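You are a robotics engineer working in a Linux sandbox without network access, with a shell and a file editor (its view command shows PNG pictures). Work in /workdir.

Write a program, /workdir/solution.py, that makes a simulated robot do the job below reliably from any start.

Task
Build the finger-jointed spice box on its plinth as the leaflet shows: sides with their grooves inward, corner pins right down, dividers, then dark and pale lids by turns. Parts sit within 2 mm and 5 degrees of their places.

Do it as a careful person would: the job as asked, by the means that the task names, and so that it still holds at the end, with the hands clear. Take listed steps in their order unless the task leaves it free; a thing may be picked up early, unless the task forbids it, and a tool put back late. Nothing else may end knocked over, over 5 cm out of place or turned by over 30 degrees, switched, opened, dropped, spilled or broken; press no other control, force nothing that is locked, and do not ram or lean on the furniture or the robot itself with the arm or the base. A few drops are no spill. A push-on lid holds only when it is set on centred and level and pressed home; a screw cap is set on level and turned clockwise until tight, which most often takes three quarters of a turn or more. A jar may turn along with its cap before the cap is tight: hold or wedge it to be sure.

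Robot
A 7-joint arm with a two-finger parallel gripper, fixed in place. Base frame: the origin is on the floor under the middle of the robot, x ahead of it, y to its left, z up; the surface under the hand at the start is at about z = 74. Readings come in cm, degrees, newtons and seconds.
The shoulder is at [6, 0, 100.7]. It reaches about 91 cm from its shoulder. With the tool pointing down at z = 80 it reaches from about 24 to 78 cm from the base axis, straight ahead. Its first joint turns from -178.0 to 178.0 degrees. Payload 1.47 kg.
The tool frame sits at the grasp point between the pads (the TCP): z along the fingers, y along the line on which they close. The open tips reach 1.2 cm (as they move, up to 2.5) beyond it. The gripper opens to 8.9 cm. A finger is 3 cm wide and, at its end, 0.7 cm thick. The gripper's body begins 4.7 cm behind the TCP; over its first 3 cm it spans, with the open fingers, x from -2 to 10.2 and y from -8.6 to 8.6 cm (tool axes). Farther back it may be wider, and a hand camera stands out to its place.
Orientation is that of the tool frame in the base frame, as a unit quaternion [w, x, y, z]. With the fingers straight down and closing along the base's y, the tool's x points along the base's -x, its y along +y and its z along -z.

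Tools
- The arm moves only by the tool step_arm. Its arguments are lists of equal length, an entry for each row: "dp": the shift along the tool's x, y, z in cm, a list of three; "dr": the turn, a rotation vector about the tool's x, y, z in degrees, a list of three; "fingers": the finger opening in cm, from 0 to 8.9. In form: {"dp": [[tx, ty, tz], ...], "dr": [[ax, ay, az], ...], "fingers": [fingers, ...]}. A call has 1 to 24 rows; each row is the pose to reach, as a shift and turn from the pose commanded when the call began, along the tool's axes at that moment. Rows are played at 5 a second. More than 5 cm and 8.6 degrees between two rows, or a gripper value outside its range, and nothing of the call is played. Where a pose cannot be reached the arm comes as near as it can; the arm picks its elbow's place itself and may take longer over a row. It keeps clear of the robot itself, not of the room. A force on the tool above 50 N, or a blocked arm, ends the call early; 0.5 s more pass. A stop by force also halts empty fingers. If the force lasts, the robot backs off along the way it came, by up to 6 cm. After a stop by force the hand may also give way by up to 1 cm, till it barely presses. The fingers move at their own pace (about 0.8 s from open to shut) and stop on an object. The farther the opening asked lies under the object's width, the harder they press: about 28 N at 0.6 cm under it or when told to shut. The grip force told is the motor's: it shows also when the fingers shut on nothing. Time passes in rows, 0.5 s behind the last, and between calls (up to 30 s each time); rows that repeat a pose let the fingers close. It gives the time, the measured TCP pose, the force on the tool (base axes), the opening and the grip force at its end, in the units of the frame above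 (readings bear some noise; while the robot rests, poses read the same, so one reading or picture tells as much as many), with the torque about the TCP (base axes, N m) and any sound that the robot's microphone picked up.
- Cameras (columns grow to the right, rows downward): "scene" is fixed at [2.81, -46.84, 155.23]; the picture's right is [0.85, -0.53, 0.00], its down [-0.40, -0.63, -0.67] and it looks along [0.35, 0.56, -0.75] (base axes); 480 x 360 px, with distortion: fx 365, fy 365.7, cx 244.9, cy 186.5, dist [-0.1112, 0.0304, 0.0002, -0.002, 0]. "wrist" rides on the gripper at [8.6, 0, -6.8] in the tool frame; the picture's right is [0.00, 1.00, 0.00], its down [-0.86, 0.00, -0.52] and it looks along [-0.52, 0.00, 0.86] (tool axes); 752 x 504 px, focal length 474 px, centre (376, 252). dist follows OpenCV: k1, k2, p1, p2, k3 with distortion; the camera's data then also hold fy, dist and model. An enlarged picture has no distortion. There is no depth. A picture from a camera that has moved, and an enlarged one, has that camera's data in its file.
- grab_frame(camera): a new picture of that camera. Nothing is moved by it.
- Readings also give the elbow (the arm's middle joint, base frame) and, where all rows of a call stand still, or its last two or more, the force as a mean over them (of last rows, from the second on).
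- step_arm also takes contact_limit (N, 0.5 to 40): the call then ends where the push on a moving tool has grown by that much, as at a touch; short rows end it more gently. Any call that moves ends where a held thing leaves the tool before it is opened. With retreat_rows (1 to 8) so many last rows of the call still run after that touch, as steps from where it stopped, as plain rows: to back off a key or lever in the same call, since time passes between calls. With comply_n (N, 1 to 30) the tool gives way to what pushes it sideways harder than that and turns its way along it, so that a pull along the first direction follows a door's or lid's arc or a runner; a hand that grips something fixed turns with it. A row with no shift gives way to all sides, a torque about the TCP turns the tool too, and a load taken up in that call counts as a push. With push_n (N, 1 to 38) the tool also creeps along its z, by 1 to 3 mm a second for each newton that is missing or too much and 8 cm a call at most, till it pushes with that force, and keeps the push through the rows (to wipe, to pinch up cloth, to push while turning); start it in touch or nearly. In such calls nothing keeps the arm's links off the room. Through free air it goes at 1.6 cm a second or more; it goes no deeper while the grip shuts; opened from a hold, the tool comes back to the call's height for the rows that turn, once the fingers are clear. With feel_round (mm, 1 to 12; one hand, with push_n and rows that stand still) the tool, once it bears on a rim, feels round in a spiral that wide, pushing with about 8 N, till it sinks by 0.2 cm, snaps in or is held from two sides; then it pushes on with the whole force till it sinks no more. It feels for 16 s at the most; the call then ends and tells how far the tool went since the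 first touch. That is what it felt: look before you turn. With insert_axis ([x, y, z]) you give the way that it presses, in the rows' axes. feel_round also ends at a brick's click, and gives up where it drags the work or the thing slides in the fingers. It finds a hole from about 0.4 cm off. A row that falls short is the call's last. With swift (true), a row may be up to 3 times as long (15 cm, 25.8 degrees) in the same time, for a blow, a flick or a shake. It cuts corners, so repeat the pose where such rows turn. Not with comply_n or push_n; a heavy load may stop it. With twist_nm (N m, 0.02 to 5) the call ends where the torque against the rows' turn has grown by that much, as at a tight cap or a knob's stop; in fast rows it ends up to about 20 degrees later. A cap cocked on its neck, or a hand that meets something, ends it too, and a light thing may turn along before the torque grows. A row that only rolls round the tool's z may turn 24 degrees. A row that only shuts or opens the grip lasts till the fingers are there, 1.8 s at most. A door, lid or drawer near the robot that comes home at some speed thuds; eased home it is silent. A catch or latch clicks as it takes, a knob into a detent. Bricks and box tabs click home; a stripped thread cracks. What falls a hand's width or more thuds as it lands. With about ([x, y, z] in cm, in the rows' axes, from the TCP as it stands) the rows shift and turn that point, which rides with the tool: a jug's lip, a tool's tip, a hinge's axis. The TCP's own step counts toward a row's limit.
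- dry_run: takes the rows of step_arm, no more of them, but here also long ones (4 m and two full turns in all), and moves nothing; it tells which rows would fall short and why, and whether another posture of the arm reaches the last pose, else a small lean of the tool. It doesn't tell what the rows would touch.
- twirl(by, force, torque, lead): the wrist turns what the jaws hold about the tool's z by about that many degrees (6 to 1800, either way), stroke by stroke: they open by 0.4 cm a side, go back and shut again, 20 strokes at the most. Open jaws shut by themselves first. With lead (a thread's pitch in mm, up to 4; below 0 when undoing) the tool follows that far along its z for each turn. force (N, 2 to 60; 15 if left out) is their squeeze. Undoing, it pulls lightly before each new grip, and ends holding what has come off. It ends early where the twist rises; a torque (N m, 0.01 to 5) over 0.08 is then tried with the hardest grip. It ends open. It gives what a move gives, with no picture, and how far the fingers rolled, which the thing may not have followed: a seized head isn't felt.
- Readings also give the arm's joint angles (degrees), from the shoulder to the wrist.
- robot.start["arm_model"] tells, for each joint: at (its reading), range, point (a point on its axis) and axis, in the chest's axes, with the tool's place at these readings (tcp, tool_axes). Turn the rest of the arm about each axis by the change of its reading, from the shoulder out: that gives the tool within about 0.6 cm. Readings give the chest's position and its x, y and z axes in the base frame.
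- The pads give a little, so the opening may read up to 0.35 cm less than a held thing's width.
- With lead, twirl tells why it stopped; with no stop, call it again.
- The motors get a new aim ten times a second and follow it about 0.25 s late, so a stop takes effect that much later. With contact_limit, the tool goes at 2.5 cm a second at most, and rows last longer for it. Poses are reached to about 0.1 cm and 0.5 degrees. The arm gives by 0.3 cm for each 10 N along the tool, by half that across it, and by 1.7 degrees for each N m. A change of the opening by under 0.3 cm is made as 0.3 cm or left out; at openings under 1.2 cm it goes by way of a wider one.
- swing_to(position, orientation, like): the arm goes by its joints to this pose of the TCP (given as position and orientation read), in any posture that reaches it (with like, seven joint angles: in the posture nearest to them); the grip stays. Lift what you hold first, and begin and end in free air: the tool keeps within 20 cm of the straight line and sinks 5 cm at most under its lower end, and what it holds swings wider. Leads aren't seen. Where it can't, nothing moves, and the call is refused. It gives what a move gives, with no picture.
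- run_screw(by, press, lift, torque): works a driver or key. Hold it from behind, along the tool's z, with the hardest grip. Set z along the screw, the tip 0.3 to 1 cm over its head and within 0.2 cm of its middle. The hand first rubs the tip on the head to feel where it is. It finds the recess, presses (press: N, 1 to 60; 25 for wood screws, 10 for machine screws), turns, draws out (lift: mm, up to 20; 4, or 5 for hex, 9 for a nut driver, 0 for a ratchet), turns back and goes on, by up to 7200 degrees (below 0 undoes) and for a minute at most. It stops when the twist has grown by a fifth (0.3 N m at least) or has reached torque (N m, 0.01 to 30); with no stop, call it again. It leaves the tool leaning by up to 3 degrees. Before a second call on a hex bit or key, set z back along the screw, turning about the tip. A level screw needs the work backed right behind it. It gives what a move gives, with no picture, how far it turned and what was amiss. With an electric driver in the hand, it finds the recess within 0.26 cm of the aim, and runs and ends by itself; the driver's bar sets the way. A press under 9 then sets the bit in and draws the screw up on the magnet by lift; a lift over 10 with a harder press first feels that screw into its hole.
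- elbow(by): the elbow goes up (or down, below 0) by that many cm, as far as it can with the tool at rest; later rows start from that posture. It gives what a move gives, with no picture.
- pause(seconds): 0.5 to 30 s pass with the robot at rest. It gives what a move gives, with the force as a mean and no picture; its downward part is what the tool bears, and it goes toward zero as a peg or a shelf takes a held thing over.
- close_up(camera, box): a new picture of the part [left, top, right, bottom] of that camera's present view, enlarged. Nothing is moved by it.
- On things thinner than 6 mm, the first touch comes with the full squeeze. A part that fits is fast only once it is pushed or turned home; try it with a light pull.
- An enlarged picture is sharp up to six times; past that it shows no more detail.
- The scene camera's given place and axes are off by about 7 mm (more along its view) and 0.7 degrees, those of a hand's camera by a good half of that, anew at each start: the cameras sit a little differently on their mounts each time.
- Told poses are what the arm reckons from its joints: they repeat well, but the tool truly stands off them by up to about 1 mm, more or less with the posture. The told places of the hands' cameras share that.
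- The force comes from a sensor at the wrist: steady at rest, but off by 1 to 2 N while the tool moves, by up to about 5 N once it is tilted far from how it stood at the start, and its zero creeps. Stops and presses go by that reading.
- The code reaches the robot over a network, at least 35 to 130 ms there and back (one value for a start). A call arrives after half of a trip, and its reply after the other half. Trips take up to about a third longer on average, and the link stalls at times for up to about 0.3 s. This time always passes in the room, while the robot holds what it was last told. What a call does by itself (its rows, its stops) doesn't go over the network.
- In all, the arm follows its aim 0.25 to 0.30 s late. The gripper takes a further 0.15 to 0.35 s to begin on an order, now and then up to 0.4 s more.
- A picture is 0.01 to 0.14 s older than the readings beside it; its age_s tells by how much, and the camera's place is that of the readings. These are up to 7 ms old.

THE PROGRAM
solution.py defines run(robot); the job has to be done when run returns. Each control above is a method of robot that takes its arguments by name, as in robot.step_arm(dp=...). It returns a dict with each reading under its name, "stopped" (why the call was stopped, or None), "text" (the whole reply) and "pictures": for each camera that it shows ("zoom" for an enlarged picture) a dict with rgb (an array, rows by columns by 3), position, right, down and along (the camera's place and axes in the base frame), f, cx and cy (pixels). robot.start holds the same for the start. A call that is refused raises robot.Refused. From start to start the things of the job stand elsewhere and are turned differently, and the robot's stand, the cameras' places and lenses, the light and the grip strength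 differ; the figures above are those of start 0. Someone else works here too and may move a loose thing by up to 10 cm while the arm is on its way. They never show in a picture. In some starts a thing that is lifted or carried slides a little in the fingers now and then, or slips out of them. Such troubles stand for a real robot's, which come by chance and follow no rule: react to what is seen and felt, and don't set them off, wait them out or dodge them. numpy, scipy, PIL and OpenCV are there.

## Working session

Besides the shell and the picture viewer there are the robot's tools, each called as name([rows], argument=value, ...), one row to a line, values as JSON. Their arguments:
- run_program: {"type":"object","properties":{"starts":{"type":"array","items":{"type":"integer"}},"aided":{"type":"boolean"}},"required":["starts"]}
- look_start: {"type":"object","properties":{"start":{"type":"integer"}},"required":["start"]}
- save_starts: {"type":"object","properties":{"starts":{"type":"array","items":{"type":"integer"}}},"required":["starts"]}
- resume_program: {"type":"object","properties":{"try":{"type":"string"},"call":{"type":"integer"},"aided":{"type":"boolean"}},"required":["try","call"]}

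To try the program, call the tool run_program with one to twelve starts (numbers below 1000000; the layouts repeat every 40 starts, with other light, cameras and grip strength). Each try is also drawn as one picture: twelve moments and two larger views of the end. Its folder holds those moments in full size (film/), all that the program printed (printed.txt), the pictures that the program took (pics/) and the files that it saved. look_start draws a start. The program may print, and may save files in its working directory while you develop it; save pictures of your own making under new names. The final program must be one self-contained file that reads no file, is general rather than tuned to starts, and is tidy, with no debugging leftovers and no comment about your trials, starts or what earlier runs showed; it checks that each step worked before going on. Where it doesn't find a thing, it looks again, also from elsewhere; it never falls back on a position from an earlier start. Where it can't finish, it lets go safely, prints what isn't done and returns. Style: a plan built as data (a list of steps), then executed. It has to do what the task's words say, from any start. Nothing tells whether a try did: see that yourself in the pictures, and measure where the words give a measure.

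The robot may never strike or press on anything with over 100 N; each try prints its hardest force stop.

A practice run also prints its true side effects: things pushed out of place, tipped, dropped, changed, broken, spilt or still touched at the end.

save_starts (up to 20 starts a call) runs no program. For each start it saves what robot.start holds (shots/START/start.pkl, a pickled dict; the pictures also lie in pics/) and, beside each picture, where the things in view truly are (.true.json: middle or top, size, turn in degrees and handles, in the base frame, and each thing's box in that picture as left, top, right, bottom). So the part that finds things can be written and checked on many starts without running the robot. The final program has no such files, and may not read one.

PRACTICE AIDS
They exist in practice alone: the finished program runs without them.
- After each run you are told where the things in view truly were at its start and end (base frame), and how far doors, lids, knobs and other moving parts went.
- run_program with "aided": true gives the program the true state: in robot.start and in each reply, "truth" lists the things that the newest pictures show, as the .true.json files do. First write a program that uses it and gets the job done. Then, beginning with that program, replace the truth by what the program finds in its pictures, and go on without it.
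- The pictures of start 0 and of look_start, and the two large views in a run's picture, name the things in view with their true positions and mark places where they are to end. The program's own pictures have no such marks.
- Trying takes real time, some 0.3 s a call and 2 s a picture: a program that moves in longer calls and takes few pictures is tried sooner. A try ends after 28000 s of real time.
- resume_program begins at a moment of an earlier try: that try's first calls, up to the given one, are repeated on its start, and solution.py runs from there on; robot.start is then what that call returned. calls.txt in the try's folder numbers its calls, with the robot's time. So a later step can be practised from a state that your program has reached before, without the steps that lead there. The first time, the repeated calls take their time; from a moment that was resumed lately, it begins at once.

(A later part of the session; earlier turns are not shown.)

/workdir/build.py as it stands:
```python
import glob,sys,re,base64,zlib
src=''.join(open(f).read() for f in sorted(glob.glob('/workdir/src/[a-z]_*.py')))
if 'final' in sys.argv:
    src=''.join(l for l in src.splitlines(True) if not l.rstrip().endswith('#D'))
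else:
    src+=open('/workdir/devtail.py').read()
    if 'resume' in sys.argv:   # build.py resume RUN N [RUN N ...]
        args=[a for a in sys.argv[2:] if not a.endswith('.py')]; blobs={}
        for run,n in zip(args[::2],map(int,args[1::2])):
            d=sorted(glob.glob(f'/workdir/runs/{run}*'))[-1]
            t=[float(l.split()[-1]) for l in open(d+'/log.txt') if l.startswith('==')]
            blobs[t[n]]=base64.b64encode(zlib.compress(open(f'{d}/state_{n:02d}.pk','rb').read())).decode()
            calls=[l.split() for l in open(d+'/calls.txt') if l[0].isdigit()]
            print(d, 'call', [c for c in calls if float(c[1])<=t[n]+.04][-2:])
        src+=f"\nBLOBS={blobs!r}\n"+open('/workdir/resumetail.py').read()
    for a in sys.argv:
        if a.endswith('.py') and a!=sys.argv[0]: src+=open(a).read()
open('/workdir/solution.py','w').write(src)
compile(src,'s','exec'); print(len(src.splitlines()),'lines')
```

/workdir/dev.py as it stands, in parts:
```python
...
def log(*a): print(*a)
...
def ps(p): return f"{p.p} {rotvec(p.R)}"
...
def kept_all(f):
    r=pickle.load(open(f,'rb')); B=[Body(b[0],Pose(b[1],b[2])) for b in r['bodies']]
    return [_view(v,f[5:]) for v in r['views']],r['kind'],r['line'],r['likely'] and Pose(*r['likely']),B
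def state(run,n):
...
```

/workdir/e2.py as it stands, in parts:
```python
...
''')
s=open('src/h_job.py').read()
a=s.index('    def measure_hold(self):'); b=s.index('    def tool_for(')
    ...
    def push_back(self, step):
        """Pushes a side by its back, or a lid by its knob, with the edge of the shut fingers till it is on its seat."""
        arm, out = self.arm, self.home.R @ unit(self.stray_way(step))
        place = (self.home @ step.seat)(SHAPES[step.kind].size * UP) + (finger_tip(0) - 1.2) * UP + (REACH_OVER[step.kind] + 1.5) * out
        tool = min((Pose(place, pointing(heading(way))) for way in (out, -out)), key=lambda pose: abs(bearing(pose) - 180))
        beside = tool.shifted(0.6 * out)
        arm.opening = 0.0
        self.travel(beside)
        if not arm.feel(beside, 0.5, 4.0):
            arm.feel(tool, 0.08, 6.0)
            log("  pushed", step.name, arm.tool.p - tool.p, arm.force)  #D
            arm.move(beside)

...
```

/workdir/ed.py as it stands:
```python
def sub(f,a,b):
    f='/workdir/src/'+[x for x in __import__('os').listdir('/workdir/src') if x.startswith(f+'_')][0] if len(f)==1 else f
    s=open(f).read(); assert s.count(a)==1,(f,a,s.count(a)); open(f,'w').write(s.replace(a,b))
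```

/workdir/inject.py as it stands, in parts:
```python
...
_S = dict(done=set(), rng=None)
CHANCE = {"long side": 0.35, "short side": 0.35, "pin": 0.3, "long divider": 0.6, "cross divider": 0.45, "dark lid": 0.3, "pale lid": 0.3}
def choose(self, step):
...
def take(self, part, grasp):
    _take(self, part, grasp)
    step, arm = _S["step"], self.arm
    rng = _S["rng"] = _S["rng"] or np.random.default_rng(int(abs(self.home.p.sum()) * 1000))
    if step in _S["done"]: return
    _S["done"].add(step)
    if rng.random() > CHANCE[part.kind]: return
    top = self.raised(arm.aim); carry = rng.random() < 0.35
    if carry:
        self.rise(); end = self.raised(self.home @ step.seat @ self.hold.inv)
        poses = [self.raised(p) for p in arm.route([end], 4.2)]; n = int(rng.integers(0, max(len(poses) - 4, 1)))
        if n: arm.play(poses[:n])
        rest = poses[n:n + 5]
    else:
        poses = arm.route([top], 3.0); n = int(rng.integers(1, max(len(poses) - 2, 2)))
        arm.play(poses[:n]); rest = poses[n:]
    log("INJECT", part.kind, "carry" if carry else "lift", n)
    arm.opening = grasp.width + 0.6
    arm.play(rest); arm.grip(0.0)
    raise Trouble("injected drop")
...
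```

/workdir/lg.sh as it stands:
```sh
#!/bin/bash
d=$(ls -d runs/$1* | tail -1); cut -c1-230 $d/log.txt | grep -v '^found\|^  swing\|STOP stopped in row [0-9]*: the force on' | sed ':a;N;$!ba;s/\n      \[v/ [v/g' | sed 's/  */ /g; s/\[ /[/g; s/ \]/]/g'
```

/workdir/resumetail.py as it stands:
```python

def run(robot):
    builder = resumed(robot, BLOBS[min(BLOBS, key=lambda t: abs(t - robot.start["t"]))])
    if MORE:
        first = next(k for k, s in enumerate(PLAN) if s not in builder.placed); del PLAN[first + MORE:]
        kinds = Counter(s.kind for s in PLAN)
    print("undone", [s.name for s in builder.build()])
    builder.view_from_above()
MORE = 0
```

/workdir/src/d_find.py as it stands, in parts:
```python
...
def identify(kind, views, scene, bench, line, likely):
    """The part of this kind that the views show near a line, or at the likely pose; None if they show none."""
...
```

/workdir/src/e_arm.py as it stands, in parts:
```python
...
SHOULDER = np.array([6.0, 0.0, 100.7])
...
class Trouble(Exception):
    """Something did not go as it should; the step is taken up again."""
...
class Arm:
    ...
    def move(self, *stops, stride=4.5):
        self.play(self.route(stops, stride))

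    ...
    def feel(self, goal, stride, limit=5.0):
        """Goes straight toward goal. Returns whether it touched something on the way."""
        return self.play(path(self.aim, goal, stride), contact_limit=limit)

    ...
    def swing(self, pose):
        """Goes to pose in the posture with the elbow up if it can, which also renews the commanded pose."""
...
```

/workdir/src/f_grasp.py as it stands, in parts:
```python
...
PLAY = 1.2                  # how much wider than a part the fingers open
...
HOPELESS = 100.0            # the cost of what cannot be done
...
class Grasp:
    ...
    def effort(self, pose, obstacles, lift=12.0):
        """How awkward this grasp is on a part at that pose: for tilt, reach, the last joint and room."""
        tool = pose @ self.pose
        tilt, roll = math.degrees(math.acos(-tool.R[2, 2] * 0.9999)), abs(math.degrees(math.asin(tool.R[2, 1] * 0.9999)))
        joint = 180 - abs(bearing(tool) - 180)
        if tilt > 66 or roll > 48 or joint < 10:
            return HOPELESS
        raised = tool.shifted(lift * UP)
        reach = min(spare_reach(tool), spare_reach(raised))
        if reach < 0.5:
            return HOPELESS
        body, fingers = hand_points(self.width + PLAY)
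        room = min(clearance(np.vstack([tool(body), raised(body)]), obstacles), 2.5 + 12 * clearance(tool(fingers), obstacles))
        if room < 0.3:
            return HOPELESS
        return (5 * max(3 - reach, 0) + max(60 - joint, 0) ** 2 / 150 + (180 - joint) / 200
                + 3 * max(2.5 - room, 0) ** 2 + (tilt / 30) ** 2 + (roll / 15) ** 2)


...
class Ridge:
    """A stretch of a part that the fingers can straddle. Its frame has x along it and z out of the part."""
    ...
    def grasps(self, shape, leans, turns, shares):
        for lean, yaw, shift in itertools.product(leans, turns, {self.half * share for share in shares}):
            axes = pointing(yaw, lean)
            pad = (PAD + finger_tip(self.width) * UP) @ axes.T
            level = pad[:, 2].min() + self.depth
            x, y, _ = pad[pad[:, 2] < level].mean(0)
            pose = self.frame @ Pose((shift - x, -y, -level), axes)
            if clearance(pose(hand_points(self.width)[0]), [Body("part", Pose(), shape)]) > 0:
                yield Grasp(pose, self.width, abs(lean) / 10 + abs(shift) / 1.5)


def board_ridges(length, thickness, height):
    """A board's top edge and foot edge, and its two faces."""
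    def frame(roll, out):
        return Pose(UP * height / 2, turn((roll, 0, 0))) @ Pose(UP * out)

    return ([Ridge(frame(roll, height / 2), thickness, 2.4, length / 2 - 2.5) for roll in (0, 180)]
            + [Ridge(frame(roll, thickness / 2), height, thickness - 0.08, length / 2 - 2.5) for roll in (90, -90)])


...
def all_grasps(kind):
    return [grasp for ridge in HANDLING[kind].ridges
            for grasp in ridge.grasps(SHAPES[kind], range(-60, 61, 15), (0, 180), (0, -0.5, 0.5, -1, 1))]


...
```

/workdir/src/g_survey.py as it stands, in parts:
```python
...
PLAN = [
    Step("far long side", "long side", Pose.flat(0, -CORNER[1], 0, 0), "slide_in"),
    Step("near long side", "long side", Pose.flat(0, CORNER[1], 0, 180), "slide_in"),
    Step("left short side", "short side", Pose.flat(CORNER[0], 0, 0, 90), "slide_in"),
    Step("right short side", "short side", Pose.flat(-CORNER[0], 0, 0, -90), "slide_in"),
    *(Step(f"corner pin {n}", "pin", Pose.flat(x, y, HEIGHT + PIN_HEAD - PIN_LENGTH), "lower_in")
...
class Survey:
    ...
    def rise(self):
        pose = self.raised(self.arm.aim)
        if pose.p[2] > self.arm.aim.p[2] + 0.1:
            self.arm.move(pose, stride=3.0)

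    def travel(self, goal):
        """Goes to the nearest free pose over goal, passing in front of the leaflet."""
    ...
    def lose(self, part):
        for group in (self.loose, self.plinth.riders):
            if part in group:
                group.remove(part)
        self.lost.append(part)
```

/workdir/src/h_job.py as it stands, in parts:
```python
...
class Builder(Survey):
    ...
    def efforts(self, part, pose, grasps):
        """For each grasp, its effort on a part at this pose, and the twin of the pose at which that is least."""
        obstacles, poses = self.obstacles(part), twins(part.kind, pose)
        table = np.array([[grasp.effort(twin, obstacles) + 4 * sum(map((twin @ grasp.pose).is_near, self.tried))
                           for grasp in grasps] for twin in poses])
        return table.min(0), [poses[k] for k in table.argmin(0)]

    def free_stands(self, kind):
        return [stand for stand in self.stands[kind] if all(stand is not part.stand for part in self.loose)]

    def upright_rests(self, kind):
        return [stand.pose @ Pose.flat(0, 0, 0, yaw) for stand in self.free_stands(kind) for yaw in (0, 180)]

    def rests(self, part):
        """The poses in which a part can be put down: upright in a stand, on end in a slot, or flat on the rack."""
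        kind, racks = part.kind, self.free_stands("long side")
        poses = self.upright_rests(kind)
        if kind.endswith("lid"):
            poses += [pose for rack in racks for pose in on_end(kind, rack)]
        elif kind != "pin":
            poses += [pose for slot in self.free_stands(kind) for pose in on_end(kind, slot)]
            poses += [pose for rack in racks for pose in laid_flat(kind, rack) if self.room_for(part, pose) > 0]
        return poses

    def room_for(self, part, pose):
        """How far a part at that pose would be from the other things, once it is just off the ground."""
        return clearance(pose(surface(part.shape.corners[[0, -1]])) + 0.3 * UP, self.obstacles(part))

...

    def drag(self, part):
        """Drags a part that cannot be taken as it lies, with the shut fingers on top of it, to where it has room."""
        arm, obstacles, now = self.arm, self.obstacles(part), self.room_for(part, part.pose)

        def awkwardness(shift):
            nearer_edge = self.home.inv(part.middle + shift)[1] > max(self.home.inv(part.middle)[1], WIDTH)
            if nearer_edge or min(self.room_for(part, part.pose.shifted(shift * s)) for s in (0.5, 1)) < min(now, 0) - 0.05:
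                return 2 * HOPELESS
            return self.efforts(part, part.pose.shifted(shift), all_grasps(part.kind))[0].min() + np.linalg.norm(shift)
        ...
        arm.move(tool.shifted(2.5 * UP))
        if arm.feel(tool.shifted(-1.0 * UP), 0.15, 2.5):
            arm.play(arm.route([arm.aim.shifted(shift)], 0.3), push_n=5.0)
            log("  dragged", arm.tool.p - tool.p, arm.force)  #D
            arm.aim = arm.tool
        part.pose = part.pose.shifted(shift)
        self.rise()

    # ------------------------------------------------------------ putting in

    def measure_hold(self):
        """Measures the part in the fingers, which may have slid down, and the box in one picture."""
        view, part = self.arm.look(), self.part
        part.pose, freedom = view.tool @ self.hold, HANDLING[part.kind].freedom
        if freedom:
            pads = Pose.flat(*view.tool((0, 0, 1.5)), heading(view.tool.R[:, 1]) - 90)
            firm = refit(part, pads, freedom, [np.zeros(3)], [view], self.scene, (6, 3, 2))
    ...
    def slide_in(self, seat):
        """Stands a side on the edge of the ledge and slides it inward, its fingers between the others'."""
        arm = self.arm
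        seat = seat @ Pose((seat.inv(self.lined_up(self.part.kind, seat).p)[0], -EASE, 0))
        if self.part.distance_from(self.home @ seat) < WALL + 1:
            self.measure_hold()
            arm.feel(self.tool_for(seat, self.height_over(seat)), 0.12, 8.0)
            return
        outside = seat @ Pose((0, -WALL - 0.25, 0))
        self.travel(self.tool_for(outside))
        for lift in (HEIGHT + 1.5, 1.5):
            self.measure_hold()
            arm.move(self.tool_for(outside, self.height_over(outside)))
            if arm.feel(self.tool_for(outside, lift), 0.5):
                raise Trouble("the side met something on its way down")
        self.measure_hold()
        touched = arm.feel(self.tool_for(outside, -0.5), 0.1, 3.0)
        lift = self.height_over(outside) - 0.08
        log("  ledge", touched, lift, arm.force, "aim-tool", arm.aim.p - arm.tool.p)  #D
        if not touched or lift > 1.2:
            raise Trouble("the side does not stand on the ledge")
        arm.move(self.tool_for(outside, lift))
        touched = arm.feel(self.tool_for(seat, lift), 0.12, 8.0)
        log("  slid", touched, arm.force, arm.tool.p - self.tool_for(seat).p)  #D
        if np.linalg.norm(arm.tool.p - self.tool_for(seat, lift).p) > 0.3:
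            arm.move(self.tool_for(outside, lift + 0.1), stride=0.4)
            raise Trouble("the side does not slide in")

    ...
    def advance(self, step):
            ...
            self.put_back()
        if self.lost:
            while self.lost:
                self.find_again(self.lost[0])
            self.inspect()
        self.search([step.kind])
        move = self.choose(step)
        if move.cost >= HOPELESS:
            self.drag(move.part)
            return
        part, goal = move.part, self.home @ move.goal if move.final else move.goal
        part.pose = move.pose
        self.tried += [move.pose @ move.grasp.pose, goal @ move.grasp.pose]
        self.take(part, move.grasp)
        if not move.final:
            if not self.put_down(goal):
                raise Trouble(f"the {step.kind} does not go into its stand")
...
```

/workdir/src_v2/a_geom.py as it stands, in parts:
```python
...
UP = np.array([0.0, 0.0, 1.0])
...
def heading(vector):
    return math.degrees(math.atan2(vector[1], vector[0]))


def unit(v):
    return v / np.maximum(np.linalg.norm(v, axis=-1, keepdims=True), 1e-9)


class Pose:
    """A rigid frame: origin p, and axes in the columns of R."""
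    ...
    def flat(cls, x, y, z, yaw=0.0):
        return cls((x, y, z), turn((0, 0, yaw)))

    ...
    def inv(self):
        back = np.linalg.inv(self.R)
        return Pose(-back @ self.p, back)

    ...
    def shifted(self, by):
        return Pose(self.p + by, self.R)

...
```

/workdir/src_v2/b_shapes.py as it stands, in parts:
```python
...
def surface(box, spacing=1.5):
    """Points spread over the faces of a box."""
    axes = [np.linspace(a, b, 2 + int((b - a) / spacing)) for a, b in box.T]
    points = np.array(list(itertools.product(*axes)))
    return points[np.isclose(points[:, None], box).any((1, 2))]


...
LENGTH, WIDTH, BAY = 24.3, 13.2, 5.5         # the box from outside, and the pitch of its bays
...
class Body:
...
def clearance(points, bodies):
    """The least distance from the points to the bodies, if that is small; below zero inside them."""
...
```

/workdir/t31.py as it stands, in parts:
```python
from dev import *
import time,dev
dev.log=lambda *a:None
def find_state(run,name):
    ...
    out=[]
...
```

```bash
cd /workdir && python3 - <<'E'
from ed import sub
s=open('src/h_job.py').read()
a=s.index('    def drag(self'); b=s.index('    # ------------------------------------------------------------ putting in')
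s=s[:a]+'''    def pushes(self, part):
        """The ways to push a part along or across itself with the edges of the fingers: cost, tool pose and shift."""
        obstacles, corners = self.obstacles(part), part.pose(part.shape.corners)
        room, edge = min(self.room_for(part, part.pose), 0) - 0.05, max(self.home.inv(part.middle)[1], WIDTH)
        for way in (unit(sign * axis * (1, 1, 0)) for axis in part.pose.R.T if abs(axis[2]) < 0.8 for sign in (1, -1)):
            ahead = (corners - part.middle) @ way
            x, y, _ = part.middle + (ahead.min() - 2.0) * way
            behind = Pose.flat(x, y, corners[np.argsort(ahead)[:4], 2].min() + 0.65, heading(way))
            for shift in np.outer((2, 4, 6, 9), way):
                there = part.pose.shifted(shift)
                if self.room_for(part, there) < room or self.home.inv(part.middle + shift)[1] > edge:
                    break
                then = self.efforts(part, there, all_grasps(part.kind))[0].min() + np.linalg.norm(shift)
                for grasp in Ridge(part.pose.inv @ behind, 0.0, 0.5).grasps(part.shape, range(-45, 46, 15), (0, 180), (0,)):
                    effort = max(grasp.effort(part.pose.shifted(share * shift), obstacles, 6.0) for share in (0, 0.5, 1))
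                    yield then + effort + grasp.cost, part.pose @ grasp.pose, shift + 0.7 * way

    def shove(self, part):
        """Pushes a part that cannot be taken as it lies to where there is room round it."""
        cost, tool, shift = min(self.pushes(part), key=lambda push: push[0], default=(HOPELESS, None, None))
        log("  shove", cost, tool and ps(tool), shift)  #D
        self.lose(part)
        if part.stand or cost >= HOPELESS:
            raise Trouble(f"the {part.kind} cannot be taken as it lies")
        arm, arm.opening = self.arm, PLAY
        self.travel(tool)
        arm.swing(arm.aim)
        arm.move(tool.shifted(3.0 * UP))
        arm.feel(tool, 0.3, 3.0)
        arm.feel(tool.shifted(shift), 0.3, 8.0)
        log("  shoved", arm.tool.p - tool.p, arm.force)  #D
        part.pose = part.pose.shifted(arm.tool.p - tool.p)
        arm.move(arm.aim.shifted(2.0 * (UP - unit(shift))), stride=1.5)
        self.rise()

'''+s[b:]
s=s.replace("arm, arm.opening = self.arm, PLAY\n","arm = self.arm\n        arm.opening = PLAY\n").replace('self.drag(','self.shove(')
s=s.replace('''        kind, racks = part.kind, self.free_stands("long side")
        poses = self.upright_rests(kind)
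''','''        kind, poses = part.kind, self.upright_rests(part.kind)
        racks = sorted(self.stands["long side"] + self.stands["short side"], key=lambda stand: math.dist(stand.pose.p, SHOULDER))[1:3]
''')
open('src/h_job.py','w').write(s)
sub('f','(0, 180), (0, -0.5, 0.5, -1, 1))]','(0, 180), (-1, -1 / 3, 1 / 3, 1))]      # clear of slots and grooves')
sub('f','height, thickness - 0.08, length','height, thickness - 0.04, length')
sub('f','2.5 + 12 * clearance(tool(fingers), obstacles))','2.5 + 12 * clearance(tool(fingers) + 0.1 * UP, obstacles))')
E
cat > t33.py <<'E'
from dev import *
import time
for run,n,k in (('025_start61',4,2),('028_start62',1,1)):
    b=state(run,n); st=PLAN[k]
    if b.lost:
        V,kind,line,likely,S=kept_all(glob.glob(f'runs/{run}/v003*')[0])
        part=identify(kind,V,b.scene,Body('bench',Pose(b.bench*UP)),line,likely); b.loose.append(part); b.lost=[]
    part=[p for p in b.loose if not p.stand][0]; t=time.time()
    P=sorted(b.pushes(part),key=lambda p:p[0]); print(run,ps(part.pose),time.time()-t)
    for c,tool,sh in P[:4]: print('  ',round(c,1),ps(tool),sh)
E
export OMP_NUM_THREADS=1; (python3 t31.py 8 > o8.txt 2>&1 &) ; python3 t33.py; python3 t31.py 9 > o9.txt 2>&1; cat o8.txt o9.txt
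```

```text
025_start61 [38.864 48.39  77.091] [ 73.71  -79.976 -67.513] 3.971165418624878
   118.0 [40.975 48.221 79.083] [-179.856    7.193   -0.   ] [-2.691  0.216 -0.   ]
   118.0 [40.975 48.221 79.083] [  7.193 179.856   0.   ] [-2.691  0.216 -0.   ]
   119.5 [41.156 48.207 79.385] [177.728  -7.108  23.398] [-2.691  0.216 -0.   ]
   119.5 [40.794 48.236 79.385] [  -6.594 -164.878   -0.868] [-2.691  0.216 -0.   ]
  identify [(0.96, 0.67), (0.96, 0.67), (0.96, 0.67), (0.96, 0.67), (0.43, 0.62)]
  level 0.9588374705318984 0.9573138851420315 0.22263714405990281
028_start62 [53.251 54.82  76.472] [69.725 68.588 68.588] 1.557065486907959
   9.2 [51.433 54.85  78.767] [178.332  -1.466  23.478] [ 2.7   -0.044 -0.   ]
   12.3 [51.087 54.856 78.875] [173.626  -1.427  46.523] [ 2.7   -0.044 -0.   ]
   13.0 [56.018 40.623 78.465] [128.321 126.229  -0.   ] [0.044 2.7   0.   ]
   15.0 [56.018 40.623 78.465] [128.321 126.229  -0.   ] [0.077 4.699 0.   ]
024_start56 79 ['61 room 0.3 (11s)', '38 room 0.2 (11s)']
024_start57 72 ['45 room 0.3 (12s)', '34 room 0.1 (12s)']
024_start58 68 ['46 room 0.3 (18s)', '35 room 0.2 (25s)']
024_start59 60 ['41 room 0.3 (22s)', '36 room 0.2 (15s)']
025_start60 65 ['43 room 0.3 (20s)', '35 room 0.2 (21s)']
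025_start96 79 ['60 room 0.3 (12s)', '38 room 0.3 (8s)']
019_start44 72 ['52 room 0.3 (12s)', '36 room 0.3 (13s)']
019_start45 78 ['67 room 0.3 (10s)', '37 room 0.3 (10s)']
019_start46 64 ['42 room 0.3 (13s)', '35 room 0.3 (14s)']
019_start47 64 ['41 room 0.3 (15s)', '34 room 0.3 (21s)']
024_start57 36 ['100 room 0.3 (24s)', '39 room 0.3 (19s)']
024_start58 26 ['100 room 0.3 (20s)', '39 room 0.3 (19s)']
024_start59 32 ['100 room 0.3 (24s)', '39 room 0.3 (24s)']
025_start60 24 ['100 room 0.3 (23s)', '40 room 0.3 (21s)']
019_start44 26 ['100 room 0.3 (18s)', '42 room 0.3 (18s)']
019_start45 39 ['100 room 0.3 (17s)', '39 room 0.3 (18s)']
019_start46 25 ['100 room 0.3 (18s)', '39 room 0.3 (17s)']
019_start47 33 ['100 room 0.3 (19s)', '39 room 0.3 (21s)']
```

```bash
cd /workdir && python3 - <<'E'
from ed import sub
sub('h','surface(part.shape.corners[[0, -1]]))','surface(part.shape.corners[[0, -1]], 0.4))')
E
cat >> t33.py <<'E'
    print({tuple(sh.round(1)):round(min(c for c,_,s in P if (s==sh).all()),1) for _,_,sh in P})
    print([round(b.room_for(part,part.pose.shifted(part.pose.R[:,0]*d)),2) for d in (-9,-4,-2,0,2,4,9)], b.home.inv(part.middle))
E
export OMP_NUM_THREADS=1; python3 t33.py | sed 's/np.float64//g'
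```

```text
025_start61 [38.864 48.39  77.091] [ 73.71  -79.976 -67.513] 3.6447136402130127
   118.0 [40.975 48.221 79.083] [-179.856    7.193   -0.   ] [-2.691  0.216 -0.   ]
   118.0 [40.975 48.221 79.083] [  7.193 179.856   0.   ] [-2.691  0.216 -0.   ]
   119.5 [41.156 48.207 79.385] [177.728  -7.108  23.398] [-2.691  0.216 -0.   ]
   119.5 [40.794 48.236 79.385] [  -6.594 -164.878   -0.868] [-2.691  0.216 -0.   ]
{((-2.7), (0.2), (-0.0)): (118.0), ((-0.2), (-2.7), (0.0)): (202.0), ((0.2), (2.7), (-0.0)): (202.0), ((-0.4), (-4.7), (0.0)): (204.0), ((0.4), (4.7), (-0.0)): (204.0), ((-0.5), (-6.7), (0.0)): (206.0), ((0.5), (6.7), (-0.0)): (206.0), ((-0.8), (-9.7), (0.0)): (209.0), ((0.8), (9.7), (-0.0)): (209.0)}
[(-0.2), (-0.2), (-0.2), (-0.2), (-0.2), (-0.2), (-0.19)] [33.351 10.938  0.443]
  identify [(0.96, 0.67), (0.96, 0.67), (0.96, 0.67), (0.96, 0.67), (0.43, 0.62)]
  level 0.9588374705318984 0.9573138851420315 0.22263714405990281
028_start62 [53.251 54.82  76.472] [69.725 68.588 68.588] 2.1887946128845215
   13.0 [56.018 40.623 78.465] [128.321 126.229  -0.   ] [0.044 2.7   0.   ]
   15.0 [56.018 40.623 78.465] [128.321 126.229  -0.   ] [0.077 4.699 0.   ]
   16.3 [56.018 40.623 78.465] [-126.229  128.321   -0.   ] [0.044 2.7   0.   ]
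   16.9 [56.018 40.623 78.465] [128.321 126.229  -0.   ] [0.11  6.699 0.   ]
{((0.0), (2.7), (0.0)): (13.0), ((0.1), (4.7), (0.0)): (15.0), ((0.1), (6.7), (0.0)): (16.9), ((-9.7), (0.2), (0.0)): (24.2), ((0.2), (9.7), (0.0)): (30.1), ((-0.0), (-2.7), (-0.0)): (104.5), ((-4.7), (0.1), (0.0)): (106.7), ((-0.1), (-4.7), (-0.0)): (107.5), ((-6.7), (0.1), (0.0)): (109.3), ((-2.7), (0.0), (0.0)): (202.0)}
[(-0.38), (0.03), (0.03), (0.03), (0.03), (0.03), (0.04)] [29.434 -4.493  0.294]
```

```bash
cd /workdir && python3 - <<'E'
from ed import sub
s=open('src/h_job.py').read()
a=s.index("            behind = Pose.flat(x, y, corners"); b=s.index('    def shove(self')
s=s[:a]+'''            behind = part.pose.inv @ Pose.flat(x, y, corners[np.argsort(ahead)[:4], 2].mean() + 0.4, heading(way))
            pushers = list(Ridge(behind, 0.0, 0.5).grasps(part.shape, range(-45, 46, 15), (0, 180), (0,)))
            worst = np.zeros(len(pushers))
            for far in np.arange(0, 9.1, 1.5):
                there = part.pose.shifted(far * way)
                worst = np.maximum(worst, [pusher.effort(there, obstacles, 6.0) + pusher.cost for pusher in pushers])
                if worst.min() >= HOPELESS or self.room_for(part, there) < room or self.home.inv(part.middle + far * way)[1] > edge:
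                    break
                then = self.efforts(part, there, all_grasps(part.kind))[0].min() if far else HOPELESS
                yield worst.min() + far + then, part.pose @ pushers[worst.argmin()].pose, (far + 1.0) * way

'''+s[b:]
open('src/h_job.py','w').write(s)
sub('f','''    return ([Ridge(frame(roll, height / 2), thickness, 2.4, length / 2 - 2.5) for roll in (0, 180)]
            + [Ridge(frame(roll, thickness / 2), height, thickness - 0.04, length / 2 - 2.5) for roll in (90, -90)])''',
'''    half, depths = length / 2 - 2.5, {thickness - 0.04, min(thickness - 0.04, 0.75)}
    return ([Ridge(frame(roll, height / 2), thickness, 2.4, half) for roll in (0, 180)]
            + [Ridge(frame(roll, thickness / 2), height, depth, half) for roll in (90, -90) for depth in depths])''')
sub('f','abs(lean) / 10 + abs(shift) / 1.5)','abs(lean) / 10 + abs(shift) / 1.5 + 3 * (self.depth < 1))')
E
export OMP_NUM_THREADS=1; python3 t33.py | sed 's/np.float64//g'
```

```text
025_start61 [38.864 48.39  77.091] [ 73.71  -79.976 -67.513] 6.264054536819458
   14.0 [35.226 40.052 79.044] [132.28  122.074   0.   ] [ 0.561  6.977 -0.   ]
   15.5 [35.226 40.052 79.044] [132.28  122.074   0.   ] [ 0.681  8.473 -0.   ]
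   15.6 [36.604 57.201 79.024] [132.28  122.074   0.   ] [-0.681 -8.473  0.   ]
   17.0 [35.226 40.052 79.044] [132.28  122.074   0.   ] [ 0.801  9.968 -0.   ]
{((0.6), (7.0), (-0.0)): (14.0), ((0.7), (8.5), (-0.0)): (15.5), ((-0.7), (-8.5), (0.0)): (15.6), ((0.8), (10.0), (-0.0)): (17.0), ((-0.8), (-10.0), (0.0)): (17.1), ((0.4), (5.5), (-0.0)): (17.5), ((-0.6), (-7.0), (0.0)): (19.1), ((-0.1), (-1.0), (0.0)): (103.1), ((1.0), (-0.1), (0.0)): (103.3), ((0.1), (1.0), (-0.0)): (104.9), ((0.2), (2.5), (-0.0)): (107.0), ((-0.2), (-2.5), (0.0)): (107.8), ((0.3), (4.0), (-0.0)): (110.3), ((-0.3), (-4.0), (0.0)): (110.5), ((-0.4), (-5.5), (0.0)): (112.0)}
[(-0.2), (-0.2), (-0.2), (-0.2), (-0.2), (-0.2), (-0.19)] [33.351 10.938  0.443]
  identify [(0.96, 0.67), (0.96, 0.67), (0.96, 0.67), (0.96, 0.67), (0.43, 0.62)]
  level 0.9588374705318984 0.9573138851420315 0.22263714405990281
028_start62 [53.251 54.82  76.472] [69.725 68.588 68.588] 1.6034131050109863
   11.8 [56.018 40.623 78.915] [128.321 126.229  -0.   ] [0.041 2.5   0.   ]
   13.3 [56.018 40.623 78.915] [128.321 126.229  -0.   ] [0.066 3.999 0.   ]
   14.8 [56.018 40.623 78.915] [128.321 126.229  -0.   ] [0.09  5.499 0.   ]
   16.5 [56.018 40.623 78.915] [128.321 126.229  -0.   ] [0.115 6.999 0.   ]
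{((0.0), (2.5), (0.0)): (11.8), ((0.1), (4.0), (0.0)): (13.3), ((0.1), (5.5), (0.0)): (14.8), ((0.1), (7.0), (0.0)): (16.5), ((0.1), (8.5), (0.0)): (22.1), ((0.2), (10.0), (0.0)): (27.0), ((1.0), (-0.0), (-0.0)): (105.0), ((0.0), (1.0), (0.0)): (106.7), ((-1.0), (0.0), (0.0)): (112.5)}
[(-0.38), (0.03), (0.03), (0.03), (0.03), (0.03), (0.04)] [29.434 -4.493  0.294]
```

```bash
cd /workdir && python3 - <<'E'
from ed import sub
sub('h','        arm.opening = PLAY\n','        arm.opening = 0.0\n')
s=open('inject.py').read()
s=s.replace('"long divider": 0.6, "cross divider": 0.45','"long divider": 1.0, "cross divider": 0.6').replace('rng.random() < 0.35','rng.random() < 0.15').replace("n = int(rng.integers(1, max(len(poses) - 2, 2)))","n = max(len(poses) - int(rng.integers(2, 5)), 1)")
s+='''
_advance = Builder.advance
def advance(self, step):
    _S["fails"] = _S.get("fails", 0)
    if _S["fails"] >= 3: raise SystemError
    try:
        _advance(self, step); _S["fails"] = 0
    except Trouble as t:
        if "cannot be taken" in str(t) or "to be seen" in str(t): _S["fails"] += 1
        raise
Builder.advance = advance
_run = run
def run(robot):
    try: _run(robot)
    except SystemError: print("gave up")
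'''
open('inject.py','w').write(s)
E
python3 build.py inject.py
```

```text
1802 lines
```

run_program(starts=[101,104,110,136], aided=true)

```text
start 101: the program crashed; ended at 145 s after 78 calls; force stops 0; side effects: none; picture: runs/030_start101/film.png
truly, at the start (base frame, cm): long finger-jointed side middle [45.1, 47.1, 77.4], turned 85.0 degrees; short finger-jointed side middle [33.7, 48.1, 77.4], turned 85.0 degrees; long finger-jointed side middle [50.7, 46.7, 77.4], turned 85.0 degrees; short finger-jointed side middle [39.4, 47.6, 77.4], turned 85.0 degrees; long divider middle [56.2, 46.2, 76.7], turned -95.0 degrees; cross divider middle [34.7, -8.4, 77.1], turned -89.0 degrees; cross divider middle [39.5, -8.3, 77.1], turned -89.0 degrees; cross divider middle [44.3, -8.2, 77.1], turned -89.0 degrees; brass corner pin middle [29.9, -25.5, 78.8], turned -86.0 degrees; brass corner pin middle [34.7, -25.2, 78.8], turned -86.0 degrees; brass corner pin middle [30.2, -30.3, 78.8], turned -86.0 degrees; brass corner pin middle [35.0, -30.0, 78.8], turned -86.0 degrees; walnut bay lid middle [64.2, -7.4, 75.6], turned -92.0 degrees; pine bay lid middle [53.9, -8.5, 75.6], turned -76.0 degrees; walnut bay lid middle [43.7, -24.9, 75.6], turned 88.0 degrees; pine bay lid middle [62.1, -22.7, 75.6], turned -1.0 degrees
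truly, at the end (base frame, cm): long finger-jointed side middle [42.9, 47.3, 76.7], turned 85.0 degrees; short finger-jointed side middle [33.7, 48.1, 77.4], turned 85.0 degrees; long finger-jointed side middle [50.7, 46.7, 77.4], turned 85.0 degrees; short finger-jointed side middle [39.1, 47.6, 77.5], turned 85.0 degrees; long divider middle [56.2, 46.2, 76.7], turned -95.0 degrees; cross divider middle [34.7, -8.4, 77.1], turned -89.0 degrees; cross divider middle [39.5, -8.3, 77.1], turned -89.0 degrees; cross divider middle [44.3, -8.2, 77.1], turned -89.0 degrees; brass corner pin middle [29.9, -25.5, 78.8], turned -86.0 degrees; brass corner pin middle [34.7, -25.2, 78.8], turned -86.0 degrees; brass corner pin middle [30.2, -30.3, 78.8], turned -86.0 degrees; brass corner pin middle [35.0, -30.0, 78.8], turned -86.0 degrees; walnut bay lid middle [64.2, -7.4, 75.6], turned -92.0 degrees; pine bay lid middle [53.9, -8.5, 75.6], turned -76.0 degrees; walnut bay lid middle [43.7, -24.9, 75.6], turned 88.0 degrees; walnut plinth middle [46.8, 15.2, 75.8], turned -90.0 degrees
far long side: injected drop
Traceback (most recent call last):
  File "solution.py", line 1801, in run
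    try: _run(robot)
         ~~~~^^^^^^^
  File "solution.py", line 1707, in run
    undone = builder.build()
  File "solution.py", line 1693, in build
    self.advance(steps[0])
    ~~~~~~~~~~~~^^^^^^^^^^
  File "solution.py", line 1794, in advance
    _advance(self, step); _S["fails"] = 0
    ~~~~~~~~^^^^^^^^^^^^
  File "solution.py", line 1644, in advance
    self.inspect()
    ~~~~~~~~~~~~^^
  File "solution.py", line 1606, in inspect
    support = fit({side: (0.1, 0.1, 0, 0, 0, 0.3) for side in sides.values()}, [view], self.scene, (3, 2))
  File "solution.py", line 489, in fit
    stiffness = np.concatenate([1 / np.maximum(free[body], 1e-4) ** 2 for body in bodies])
ValueError: need at least one array to concatenate

start 104: the program crashed; ended at 157 s after 79 calls; force stops 0; side effects: none; picture: runs/030_start104/film.png
truly, at the start (base frame, cm): long finger-jointed side middle [3.8, 71.1, 77.4], turned 133.0 degrees; short finger-jointed side middle [-4.6, 63.4, 77.4], turned 133.0 degrees; long finger-jointed side middle [8.0, 75.0, 77.4], turned 133.0 degrees; short finger-jointed side middle [-0.4, 67.2, 77.4], turned 133.0 degrees; long divider middle [12.0, 78.7, 76.7], turned -47.0 degrees; cross divider middle [33.7, 21.4, 77.1], turned -50.0 degrees; cross divider middle [37.3, 24.5, 77.1], turned -50.0 degrees; cross divider middle [41.0, 27.6, 77.1], turned -50.0 degrees; brass corner pin middle [44.7, 10.6, 78.8], turned -44.0 degrees; brass corner pin middle [48.0, 14.0, 78.8], turned -44.0 degrees; brass corner pin middle [48.1, 7.3, 78.8], turned -44.0 degrees; brass corner pin middle [51.5, 10.7, 78.8], turned -44.0 degrees; walnut bay lid middle [54.5, 36.5, 75.6], turned -54.0 degrees; pine bay lid middle [45.8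, 33.9, 75.6], turned -43.0 degrees; walnut bay lid middle [56.7, 20.3, 75.6], turned 158.0 degrees; pine bay lid middle [69.7, 32.9, 75.6], turned -137.0 degrees
truly, at the end (base frame, cm): long finger-jointed side middle [3.6, 71.2, 77.4], turned 133.0 degrees; short finger-jointed side middle [-4.6, 63.4, 77.4], turned 133.0 degrees; long finger-jointed side middle [8.0, 75.0, 77.4], turned 133.0 degrees; short finger-jointed side middle [-0.4, 67.2, 77.4], turned 133.0 degrees; long divider middle [12.0, 78.7, 76.7], turned -47.0 degrees; cross divider middle [33.7, 21.4, 77.1], turned -50.0 degrees; cross divider middle [37.3, 24.5, 77.1], turned -50.0 degrees; cross divider middle [41.0, 27.6, 77.1], turned -50.0 degrees; brass corner pin middle [44.7, 10.6, 78.8], turned -44.0 degrees; brass corner pin middle [48.0, 14.0, 78.8], turned -44.0 degrees; brass corner pin middle [48.1, 7.3, 78.8], turned -44.0 degrees; brass corner pin middle [51.5, 10.7, 78.8], turned -44.0 degrees; walnut bay lid middle [54.5, 36.5, 75.6], turned -54.0 degrees; pine bay lid middle [45.8, 33.9, 75.6], turned -43.0 degrees; walnut bay lid middle [56.7, 20.3, 75.6], turned 158.0 degrees; pine bay lid middle [69.7, 32.9, 75.6], turned -137.0 degrees
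far long side: injected drop
Traceback (most recent call last):
  File "solution.py", line 1801, in run
    try: _run(robot)
         ~~~~^^^^^^^
  File "solution.py", line 1707, in run
    undone = builder.build()
  File "solution.py", line 1693, in build
    self.advance(steps[0])
    ~~~~~~~~~~~~^^^^^^^^^^
  File "solution.py", line 1794, in advance
    _advance(self, step); _S["fails"] = 0
    ~~~~~~~~^^^^^^^^^^^^
  File "solution.py", line 1644, in advance
    self.inspect()
    ~~~~~~~~~~~~^^
  File "solution.py", line 1606, in inspect
    support = fit({side: (0.1, 0.1, 0, 0, 0, 0.3) for side in sides.values()}, [view], self.scene, (3, 2))
  File "solution.py", line 489, in fit
    stiffness = np.concatenate([1 / np.maximum(free[body], 1e-4) ** 2 for body in bodies])
ValueError: need at least one array to concatenate

start 110: the program ran to its end; ended at 996 s after 574 calls; force stops 0; side effects: none; picture: runs/030_start110/film.png
truly, at the start (base frame, cm): long finger-jointed side middle [45.4, 41.1, 77.4], turned 83.0 degrees; short finger-jointed side middle [34.1, 42.4, 77.4], turned 83.0 degrees; long finger-jointed side middle [51.0, 40.4, 77.4], turned 83.0 degrees; short finger-jointed side middle [39.7, 41.7, 77.4], turned 83.0 degrees; long divider middle [56.5, 39.8, 76.7], turned -97.0 degrees; cross divider middle [31.5, -13.5, 77.1], turned -103.0 degrees; cross divider middle [36.2, -14.6, 77.1], turned -103.0 degrees; cross divider middle [40.9, -15.7, 77.1], turned -103.0 degrees; brass corner pin middle [32.7, -26.5, 78.8], turned -90.0 degrees; brass corner pin middle [37.5, -26.5, 78.8], turned -90.0 degrees; brass corner pin middle [32.6, -31.3, 78.8], turned -90.0 degrees; brass corner pin middle [37.4, -31.3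, 78.8], turned -90.0 degrees; walnut bay lid middle [60.1, -17.1, 75.6], turned -102.0 degrees; pine bay lid middle [50.5, -13.5, 75.6], turned -98.0 degrees; walnut bay lid middle [49.3, -30.1, 75.6], turned -88.0 degrees; pine bay lid middle [63.5, -31.9, 75.6], turned -63.0 degrees
truly, at the end (base frame, cm): long finger-jointed side middle [52.8, 10.3, 79.3], turned 90.0 degrees; short finger-jointed side middle [46.8, -1.2, 79.3], turned 0.0 degrees; long finger-jointed side middle [40.9, 10.3, 79.3], turned -90.0 degrees; short finger-jointed side middle [46.8, 21.8, 79.3], turned -180.0 degrees; cross divider middle [46.7, 10.4, 79.5], turned 0.0 degrees; cross divider middle [46.8, 15.8, 79.6], turned 0.0 degrees; cross divider middle [46.8, 4.8, 79.6], turned 0.0 degrees; brass corner pin middle [39.7, -1.0, 79.7], turned -55.0 degrees; brass corner pin middle [40.9, 21.8, 79.7], turned -33.0 degrees; brass corner pin middle [52.7, 21.8, 79.7], turned -11.0 degrees; brass corner pin middle [52.7, -1.1, 79.6], turned -58.0 degrees; walnut bay lid middle [46.8, 7.6, 83.3], turned 0.0 degrees; pine bay lid middle [46.8, 2.1, 83.3], turned 0.0 degrees; walnut bay lid middle [46.8, 18.6, 83.3], turned 0.0 degrees; pine bay lid middle [46.8, 13.1, 83.3], turned 0.0 degrees; walnut plinth middle [46.8, 10.3, 75.8], turned -90.0 degrees
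long divider: injected drop
the box is built

start 136: the program ran to its end; ended at 2157 s after 1051 calls; force stops 0; side effects: none; picture: runs/030_start136/film.png
truly, at the start (base frame, cm): long finger-jointed side middle [53.5, 52.0, 77.4], turned 98.0 degrees; short finger-jointed side middle [42.2, 50.4, 77.4], turned 98.0 degrees; long finger-jointed side middle [59.2, 52.8, 77.4], turned 98.0 degrees; short finger-jointed side middle [47.9, 51.2, 77.4], turned 98.0 degrees; long divider middle [64.6, 53.5, 76.7], turned -82.0 degrees; cross divider middle [39.0, -4.3, 77.1], turned -94.0 degrees; cross divider middle [43.8, -4.6, 77.1], turned -94.0 degrees; cross divider middle [48.6, -4.9, 77.1], turned -94.0 degrees; brass corner pin middle [46.7, -17.8, 78.8], turned -90.0 degrees; brass corner pin middle [51.5, -17.8, 78.8], turned -90.0 degrees; brass corner pin middle [46.7, -22.6, 78.8], turned -90.0 degrees; brass corner pin middle [51.5, -22.6, 78.8], turned -90.0 degrees; walnut bay lid middle [70.2, -5.3, 75.6], turned -96.0 degrees; pine bay lid middle [55.3, -7.2, 75.6], turned -90.0 degrees; walnut bay lid middle [62.8, -20.7, 75.6], turned 70.0 degrees; pine bay lid middle [83.8, -22.6, 75.6], turned -107.0 degrees
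truly, at the end (base frame, cm): long finger-jointed side middle [62.8, 20.3, 79.3], turned 90.0 degrees; short finger-jointed side middle [56.8, 8.8, 79.3], turned 0.0 degrees; long finger-jointed side middle [50.9, 20.3, 79.3], turned -90.0 degrees; short finger-jointed side middle [56.9, 31.8, 79.3], turned 180.0 degrees; cross divider middle [56.8, 20.3, 79.5], turned 0.0 degrees; cross divider middle [56.7, 14.8, 79.5], turned 0.0 degrees; brass corner pin middle [50.9, 8.8, 79.6], turned -56.0 degrees; brass corner pin middle [62.7, 8.8, 79.6], turned -56.0 degrees; brass corner pin middle [51.0, 31.8, 79.7], turned -34.0 degrees; brass corner pin middle [62.8, 31.8, 79.7], turned -56.0 degrees; walnut bay lid middle [56.9, 17.7, 83.3], turned 0.0 degrees; pine bay lid middle [56.8, 23.1, 83.3], turned 0.0 degrees; walnut bay lid middle [56.9, 28.6, 83.3], turned 180.0 degrees; pine bay lid middle [56.8, 12.0, 83.3], turned 0.0 degrees; walnut plinth middle [56.8, 20.3, 75.8], turned -90.0 degrees; small slotted board middle [43.6, -4.6, 74.9], turned -93.0 degrees
near long side: injected drop
corner pin 2: stopped in row 10: the held thing left the tool; the commanded pose is now the measured one
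long divider: injected drop
cross divider 1: stopped in row 5: the held thing left the tool; the commanded pose is now the measured one
cross divider 2: injected drop
cross divider 2: stopped in row 5: the held thing left the tool; the commanded pose is now the measured one
cross divider 3: injected drop
cross divider 3: stopped in row 16: the held thing left the tool; the commanded pose is now the measured one
dark lid on bay 1: injected drop
dark lid on bay 3: injected drop
pale lid on bay 4: injected drop
the box is built
```

```bash
cd /workdir && ./lg.sh 030_start110 | awk '/== corner pin/,/== long divider/' | cut -c1-210 | head -60
```

```text
== corner pin 1 257.3
 (state 4)
choice 0.1 True [37.41 -26.51 74.5] [-0. 0. 150.] grasp [-0. 0. 9.82] [0. 180. 0.] 1.1 goal [11.45 5.9 -0.9] [-0. -0. 120.]
 sight 0.84 [0.03 0.01 -0.08] [0.04 -0.07 -0.01] [v032]
 sight 0.93 [-0. 0. 0.06] [0.05 0. 0.03] [v033]
 gripped 1.09 27.9 [0.5 0.4 0.4] [v034]
 lined up [0.09 -0.14 0.] [-0.03 -0.18 0.]
 box [-0.01 -0.02] -0.029 [v035]
 lowered (0, 0, 0) 0.142 [0.4 0.6 0.6] [-0.11, 0.07, 0.0] aim-tool [-0.02 0.01 0.01]
 pressed 2.5 True -0.036 -0.033 [0.2 0.5 0.9]
 inspect [0.03 -0.02]1.0 [0.08 0.08]1.0 [0.14 -0.01]1.0 [-0.24 0.11]1.0 [v036]
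== corner pin 2 308.4
 (state 5)
choice 0.1 True [32.56 -31.24 74.49] [0. 0. 120.] grasp [-0. 0. 9.82] [0. 180. 0.] 1.1 goal [11.45 -5.9 -0.9] [-0. -0. 120.]
 sight 0.72 [-0.01 0.01 -0.05] [0.05 -0.05 -0.03] [v037]
 sight 0.87 [0.03 0. 0.02] [0.05 -0.01 -0.] [v038]
 gripped 1.09 28.0 [0.4 0.9 0.6] [v039]
 lined up [-0.03 -0.01 0.] [-0.1 -0.15 0.]
 box [-0.02 -0.01] -0.043 [v040]
 lowered (0, 0, 0) 0.161 [0.5 0.1 0.6] [-0.1, 0.05, 0.0] aim-tool [0.03 0.02 -0.01]
 pressed 2.5 True -0.058 -0.043 [0.5 0.6 0.9]
 inspect [0.07 -0.03]1.0 [0.08 0.06]1.0 [0.07 -0.02]1.0 [-0.26 0.1]1.0 [v041]
== corner pin 3 360.7
 (state 6)
choice 0.1 True [32.56 -26.47 74.5] [0. -0. 150.] grasp [-0. 0. 9.82] [0. 180. 0.] 1.1 goal [-11.45 5.9 -0.9] [-0. 0. 90.]
 sight 0.74 [-0.01 -0.01 -0.05] [0.11 -0.05 -0.01] [v042]
 sight 0.83 [0.01 0. 0.03] [0.06 -0.04 0.02] [v043]
 gripped 1.09 27.9 [0.7 0.6 0.5] [v044]
 lined up [0.13 -0.08 0.] [0.1 0.27 0.]
 box [0.03 -0.01] -0.021 [v045]
 lowered (0, 0, 0) 5.608 [0.8 0.5 0.7] [-0.07, 0.13, -0.01] aim-tool [0. 0. -0.02]
 box [0.03 0.05] -0.066 [v046]
 lowered (0, 0.09, 0) 6.788 [1. 0.5 1.2] [-0.06, 0.12, 0.0] aim-tool [0. 0. -0.04]
 box [0.01 0.06] -0.129 [v047]
 lowered (0, -0.09, 0) 0.408 [-5. 0.3 5.1] [-0.12, 0.26, 0.01] aim-tool [0.15 -0. -0.26]
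 pressed 2.5 True 0.079 0.097 [0.5 0.6 0.9]
 inspect [0.1 -0.17]1.0 [-0. 0.03]0.9 [0.08 0.03]1.0 [-0.25 -0.29]1.0 [v048]
== corner pin 4 425.5
 (state 7)
choice 0.1 True [37.34 -31.29 74.49] [0. 0. 150.] grasp [-0. 0. 9.82] [0. 180. 0.] 1.1 goal [-11.45 -5.9 -0.9] [-0. 0. 90.]
 sight 0.75 [0.04 -0.01 -0.05] [0.02 -0.05 -0.] [v049]
 sight 0.92 [0.02 0.01 0.05] [0.09 0.01 -0.] [v050]
 gripped 1.09 28.5 [0.7 0.7 0.5] [v051]
 lined up [-0.33 -0.1 0.] [-0.29 0.2 0.]
 box [0.01 0.] -0.06 [v052]
 lowered (0, 0, 0) 0.152 [1.1 0.7 0.3] [-0.15, 0.12, 0.01] aim-tool [-0. 0. -0.]
 pressed 2.5 True -0.045 -0.033 [0.8 0.5 0.7]
 inspect [0.07 -0.07]1.0 [-0.02 0.05]1.0 [0.08 0.04]1.0 [-0.19 -0.04]1.0 [v053]
== long divider 475.9
```

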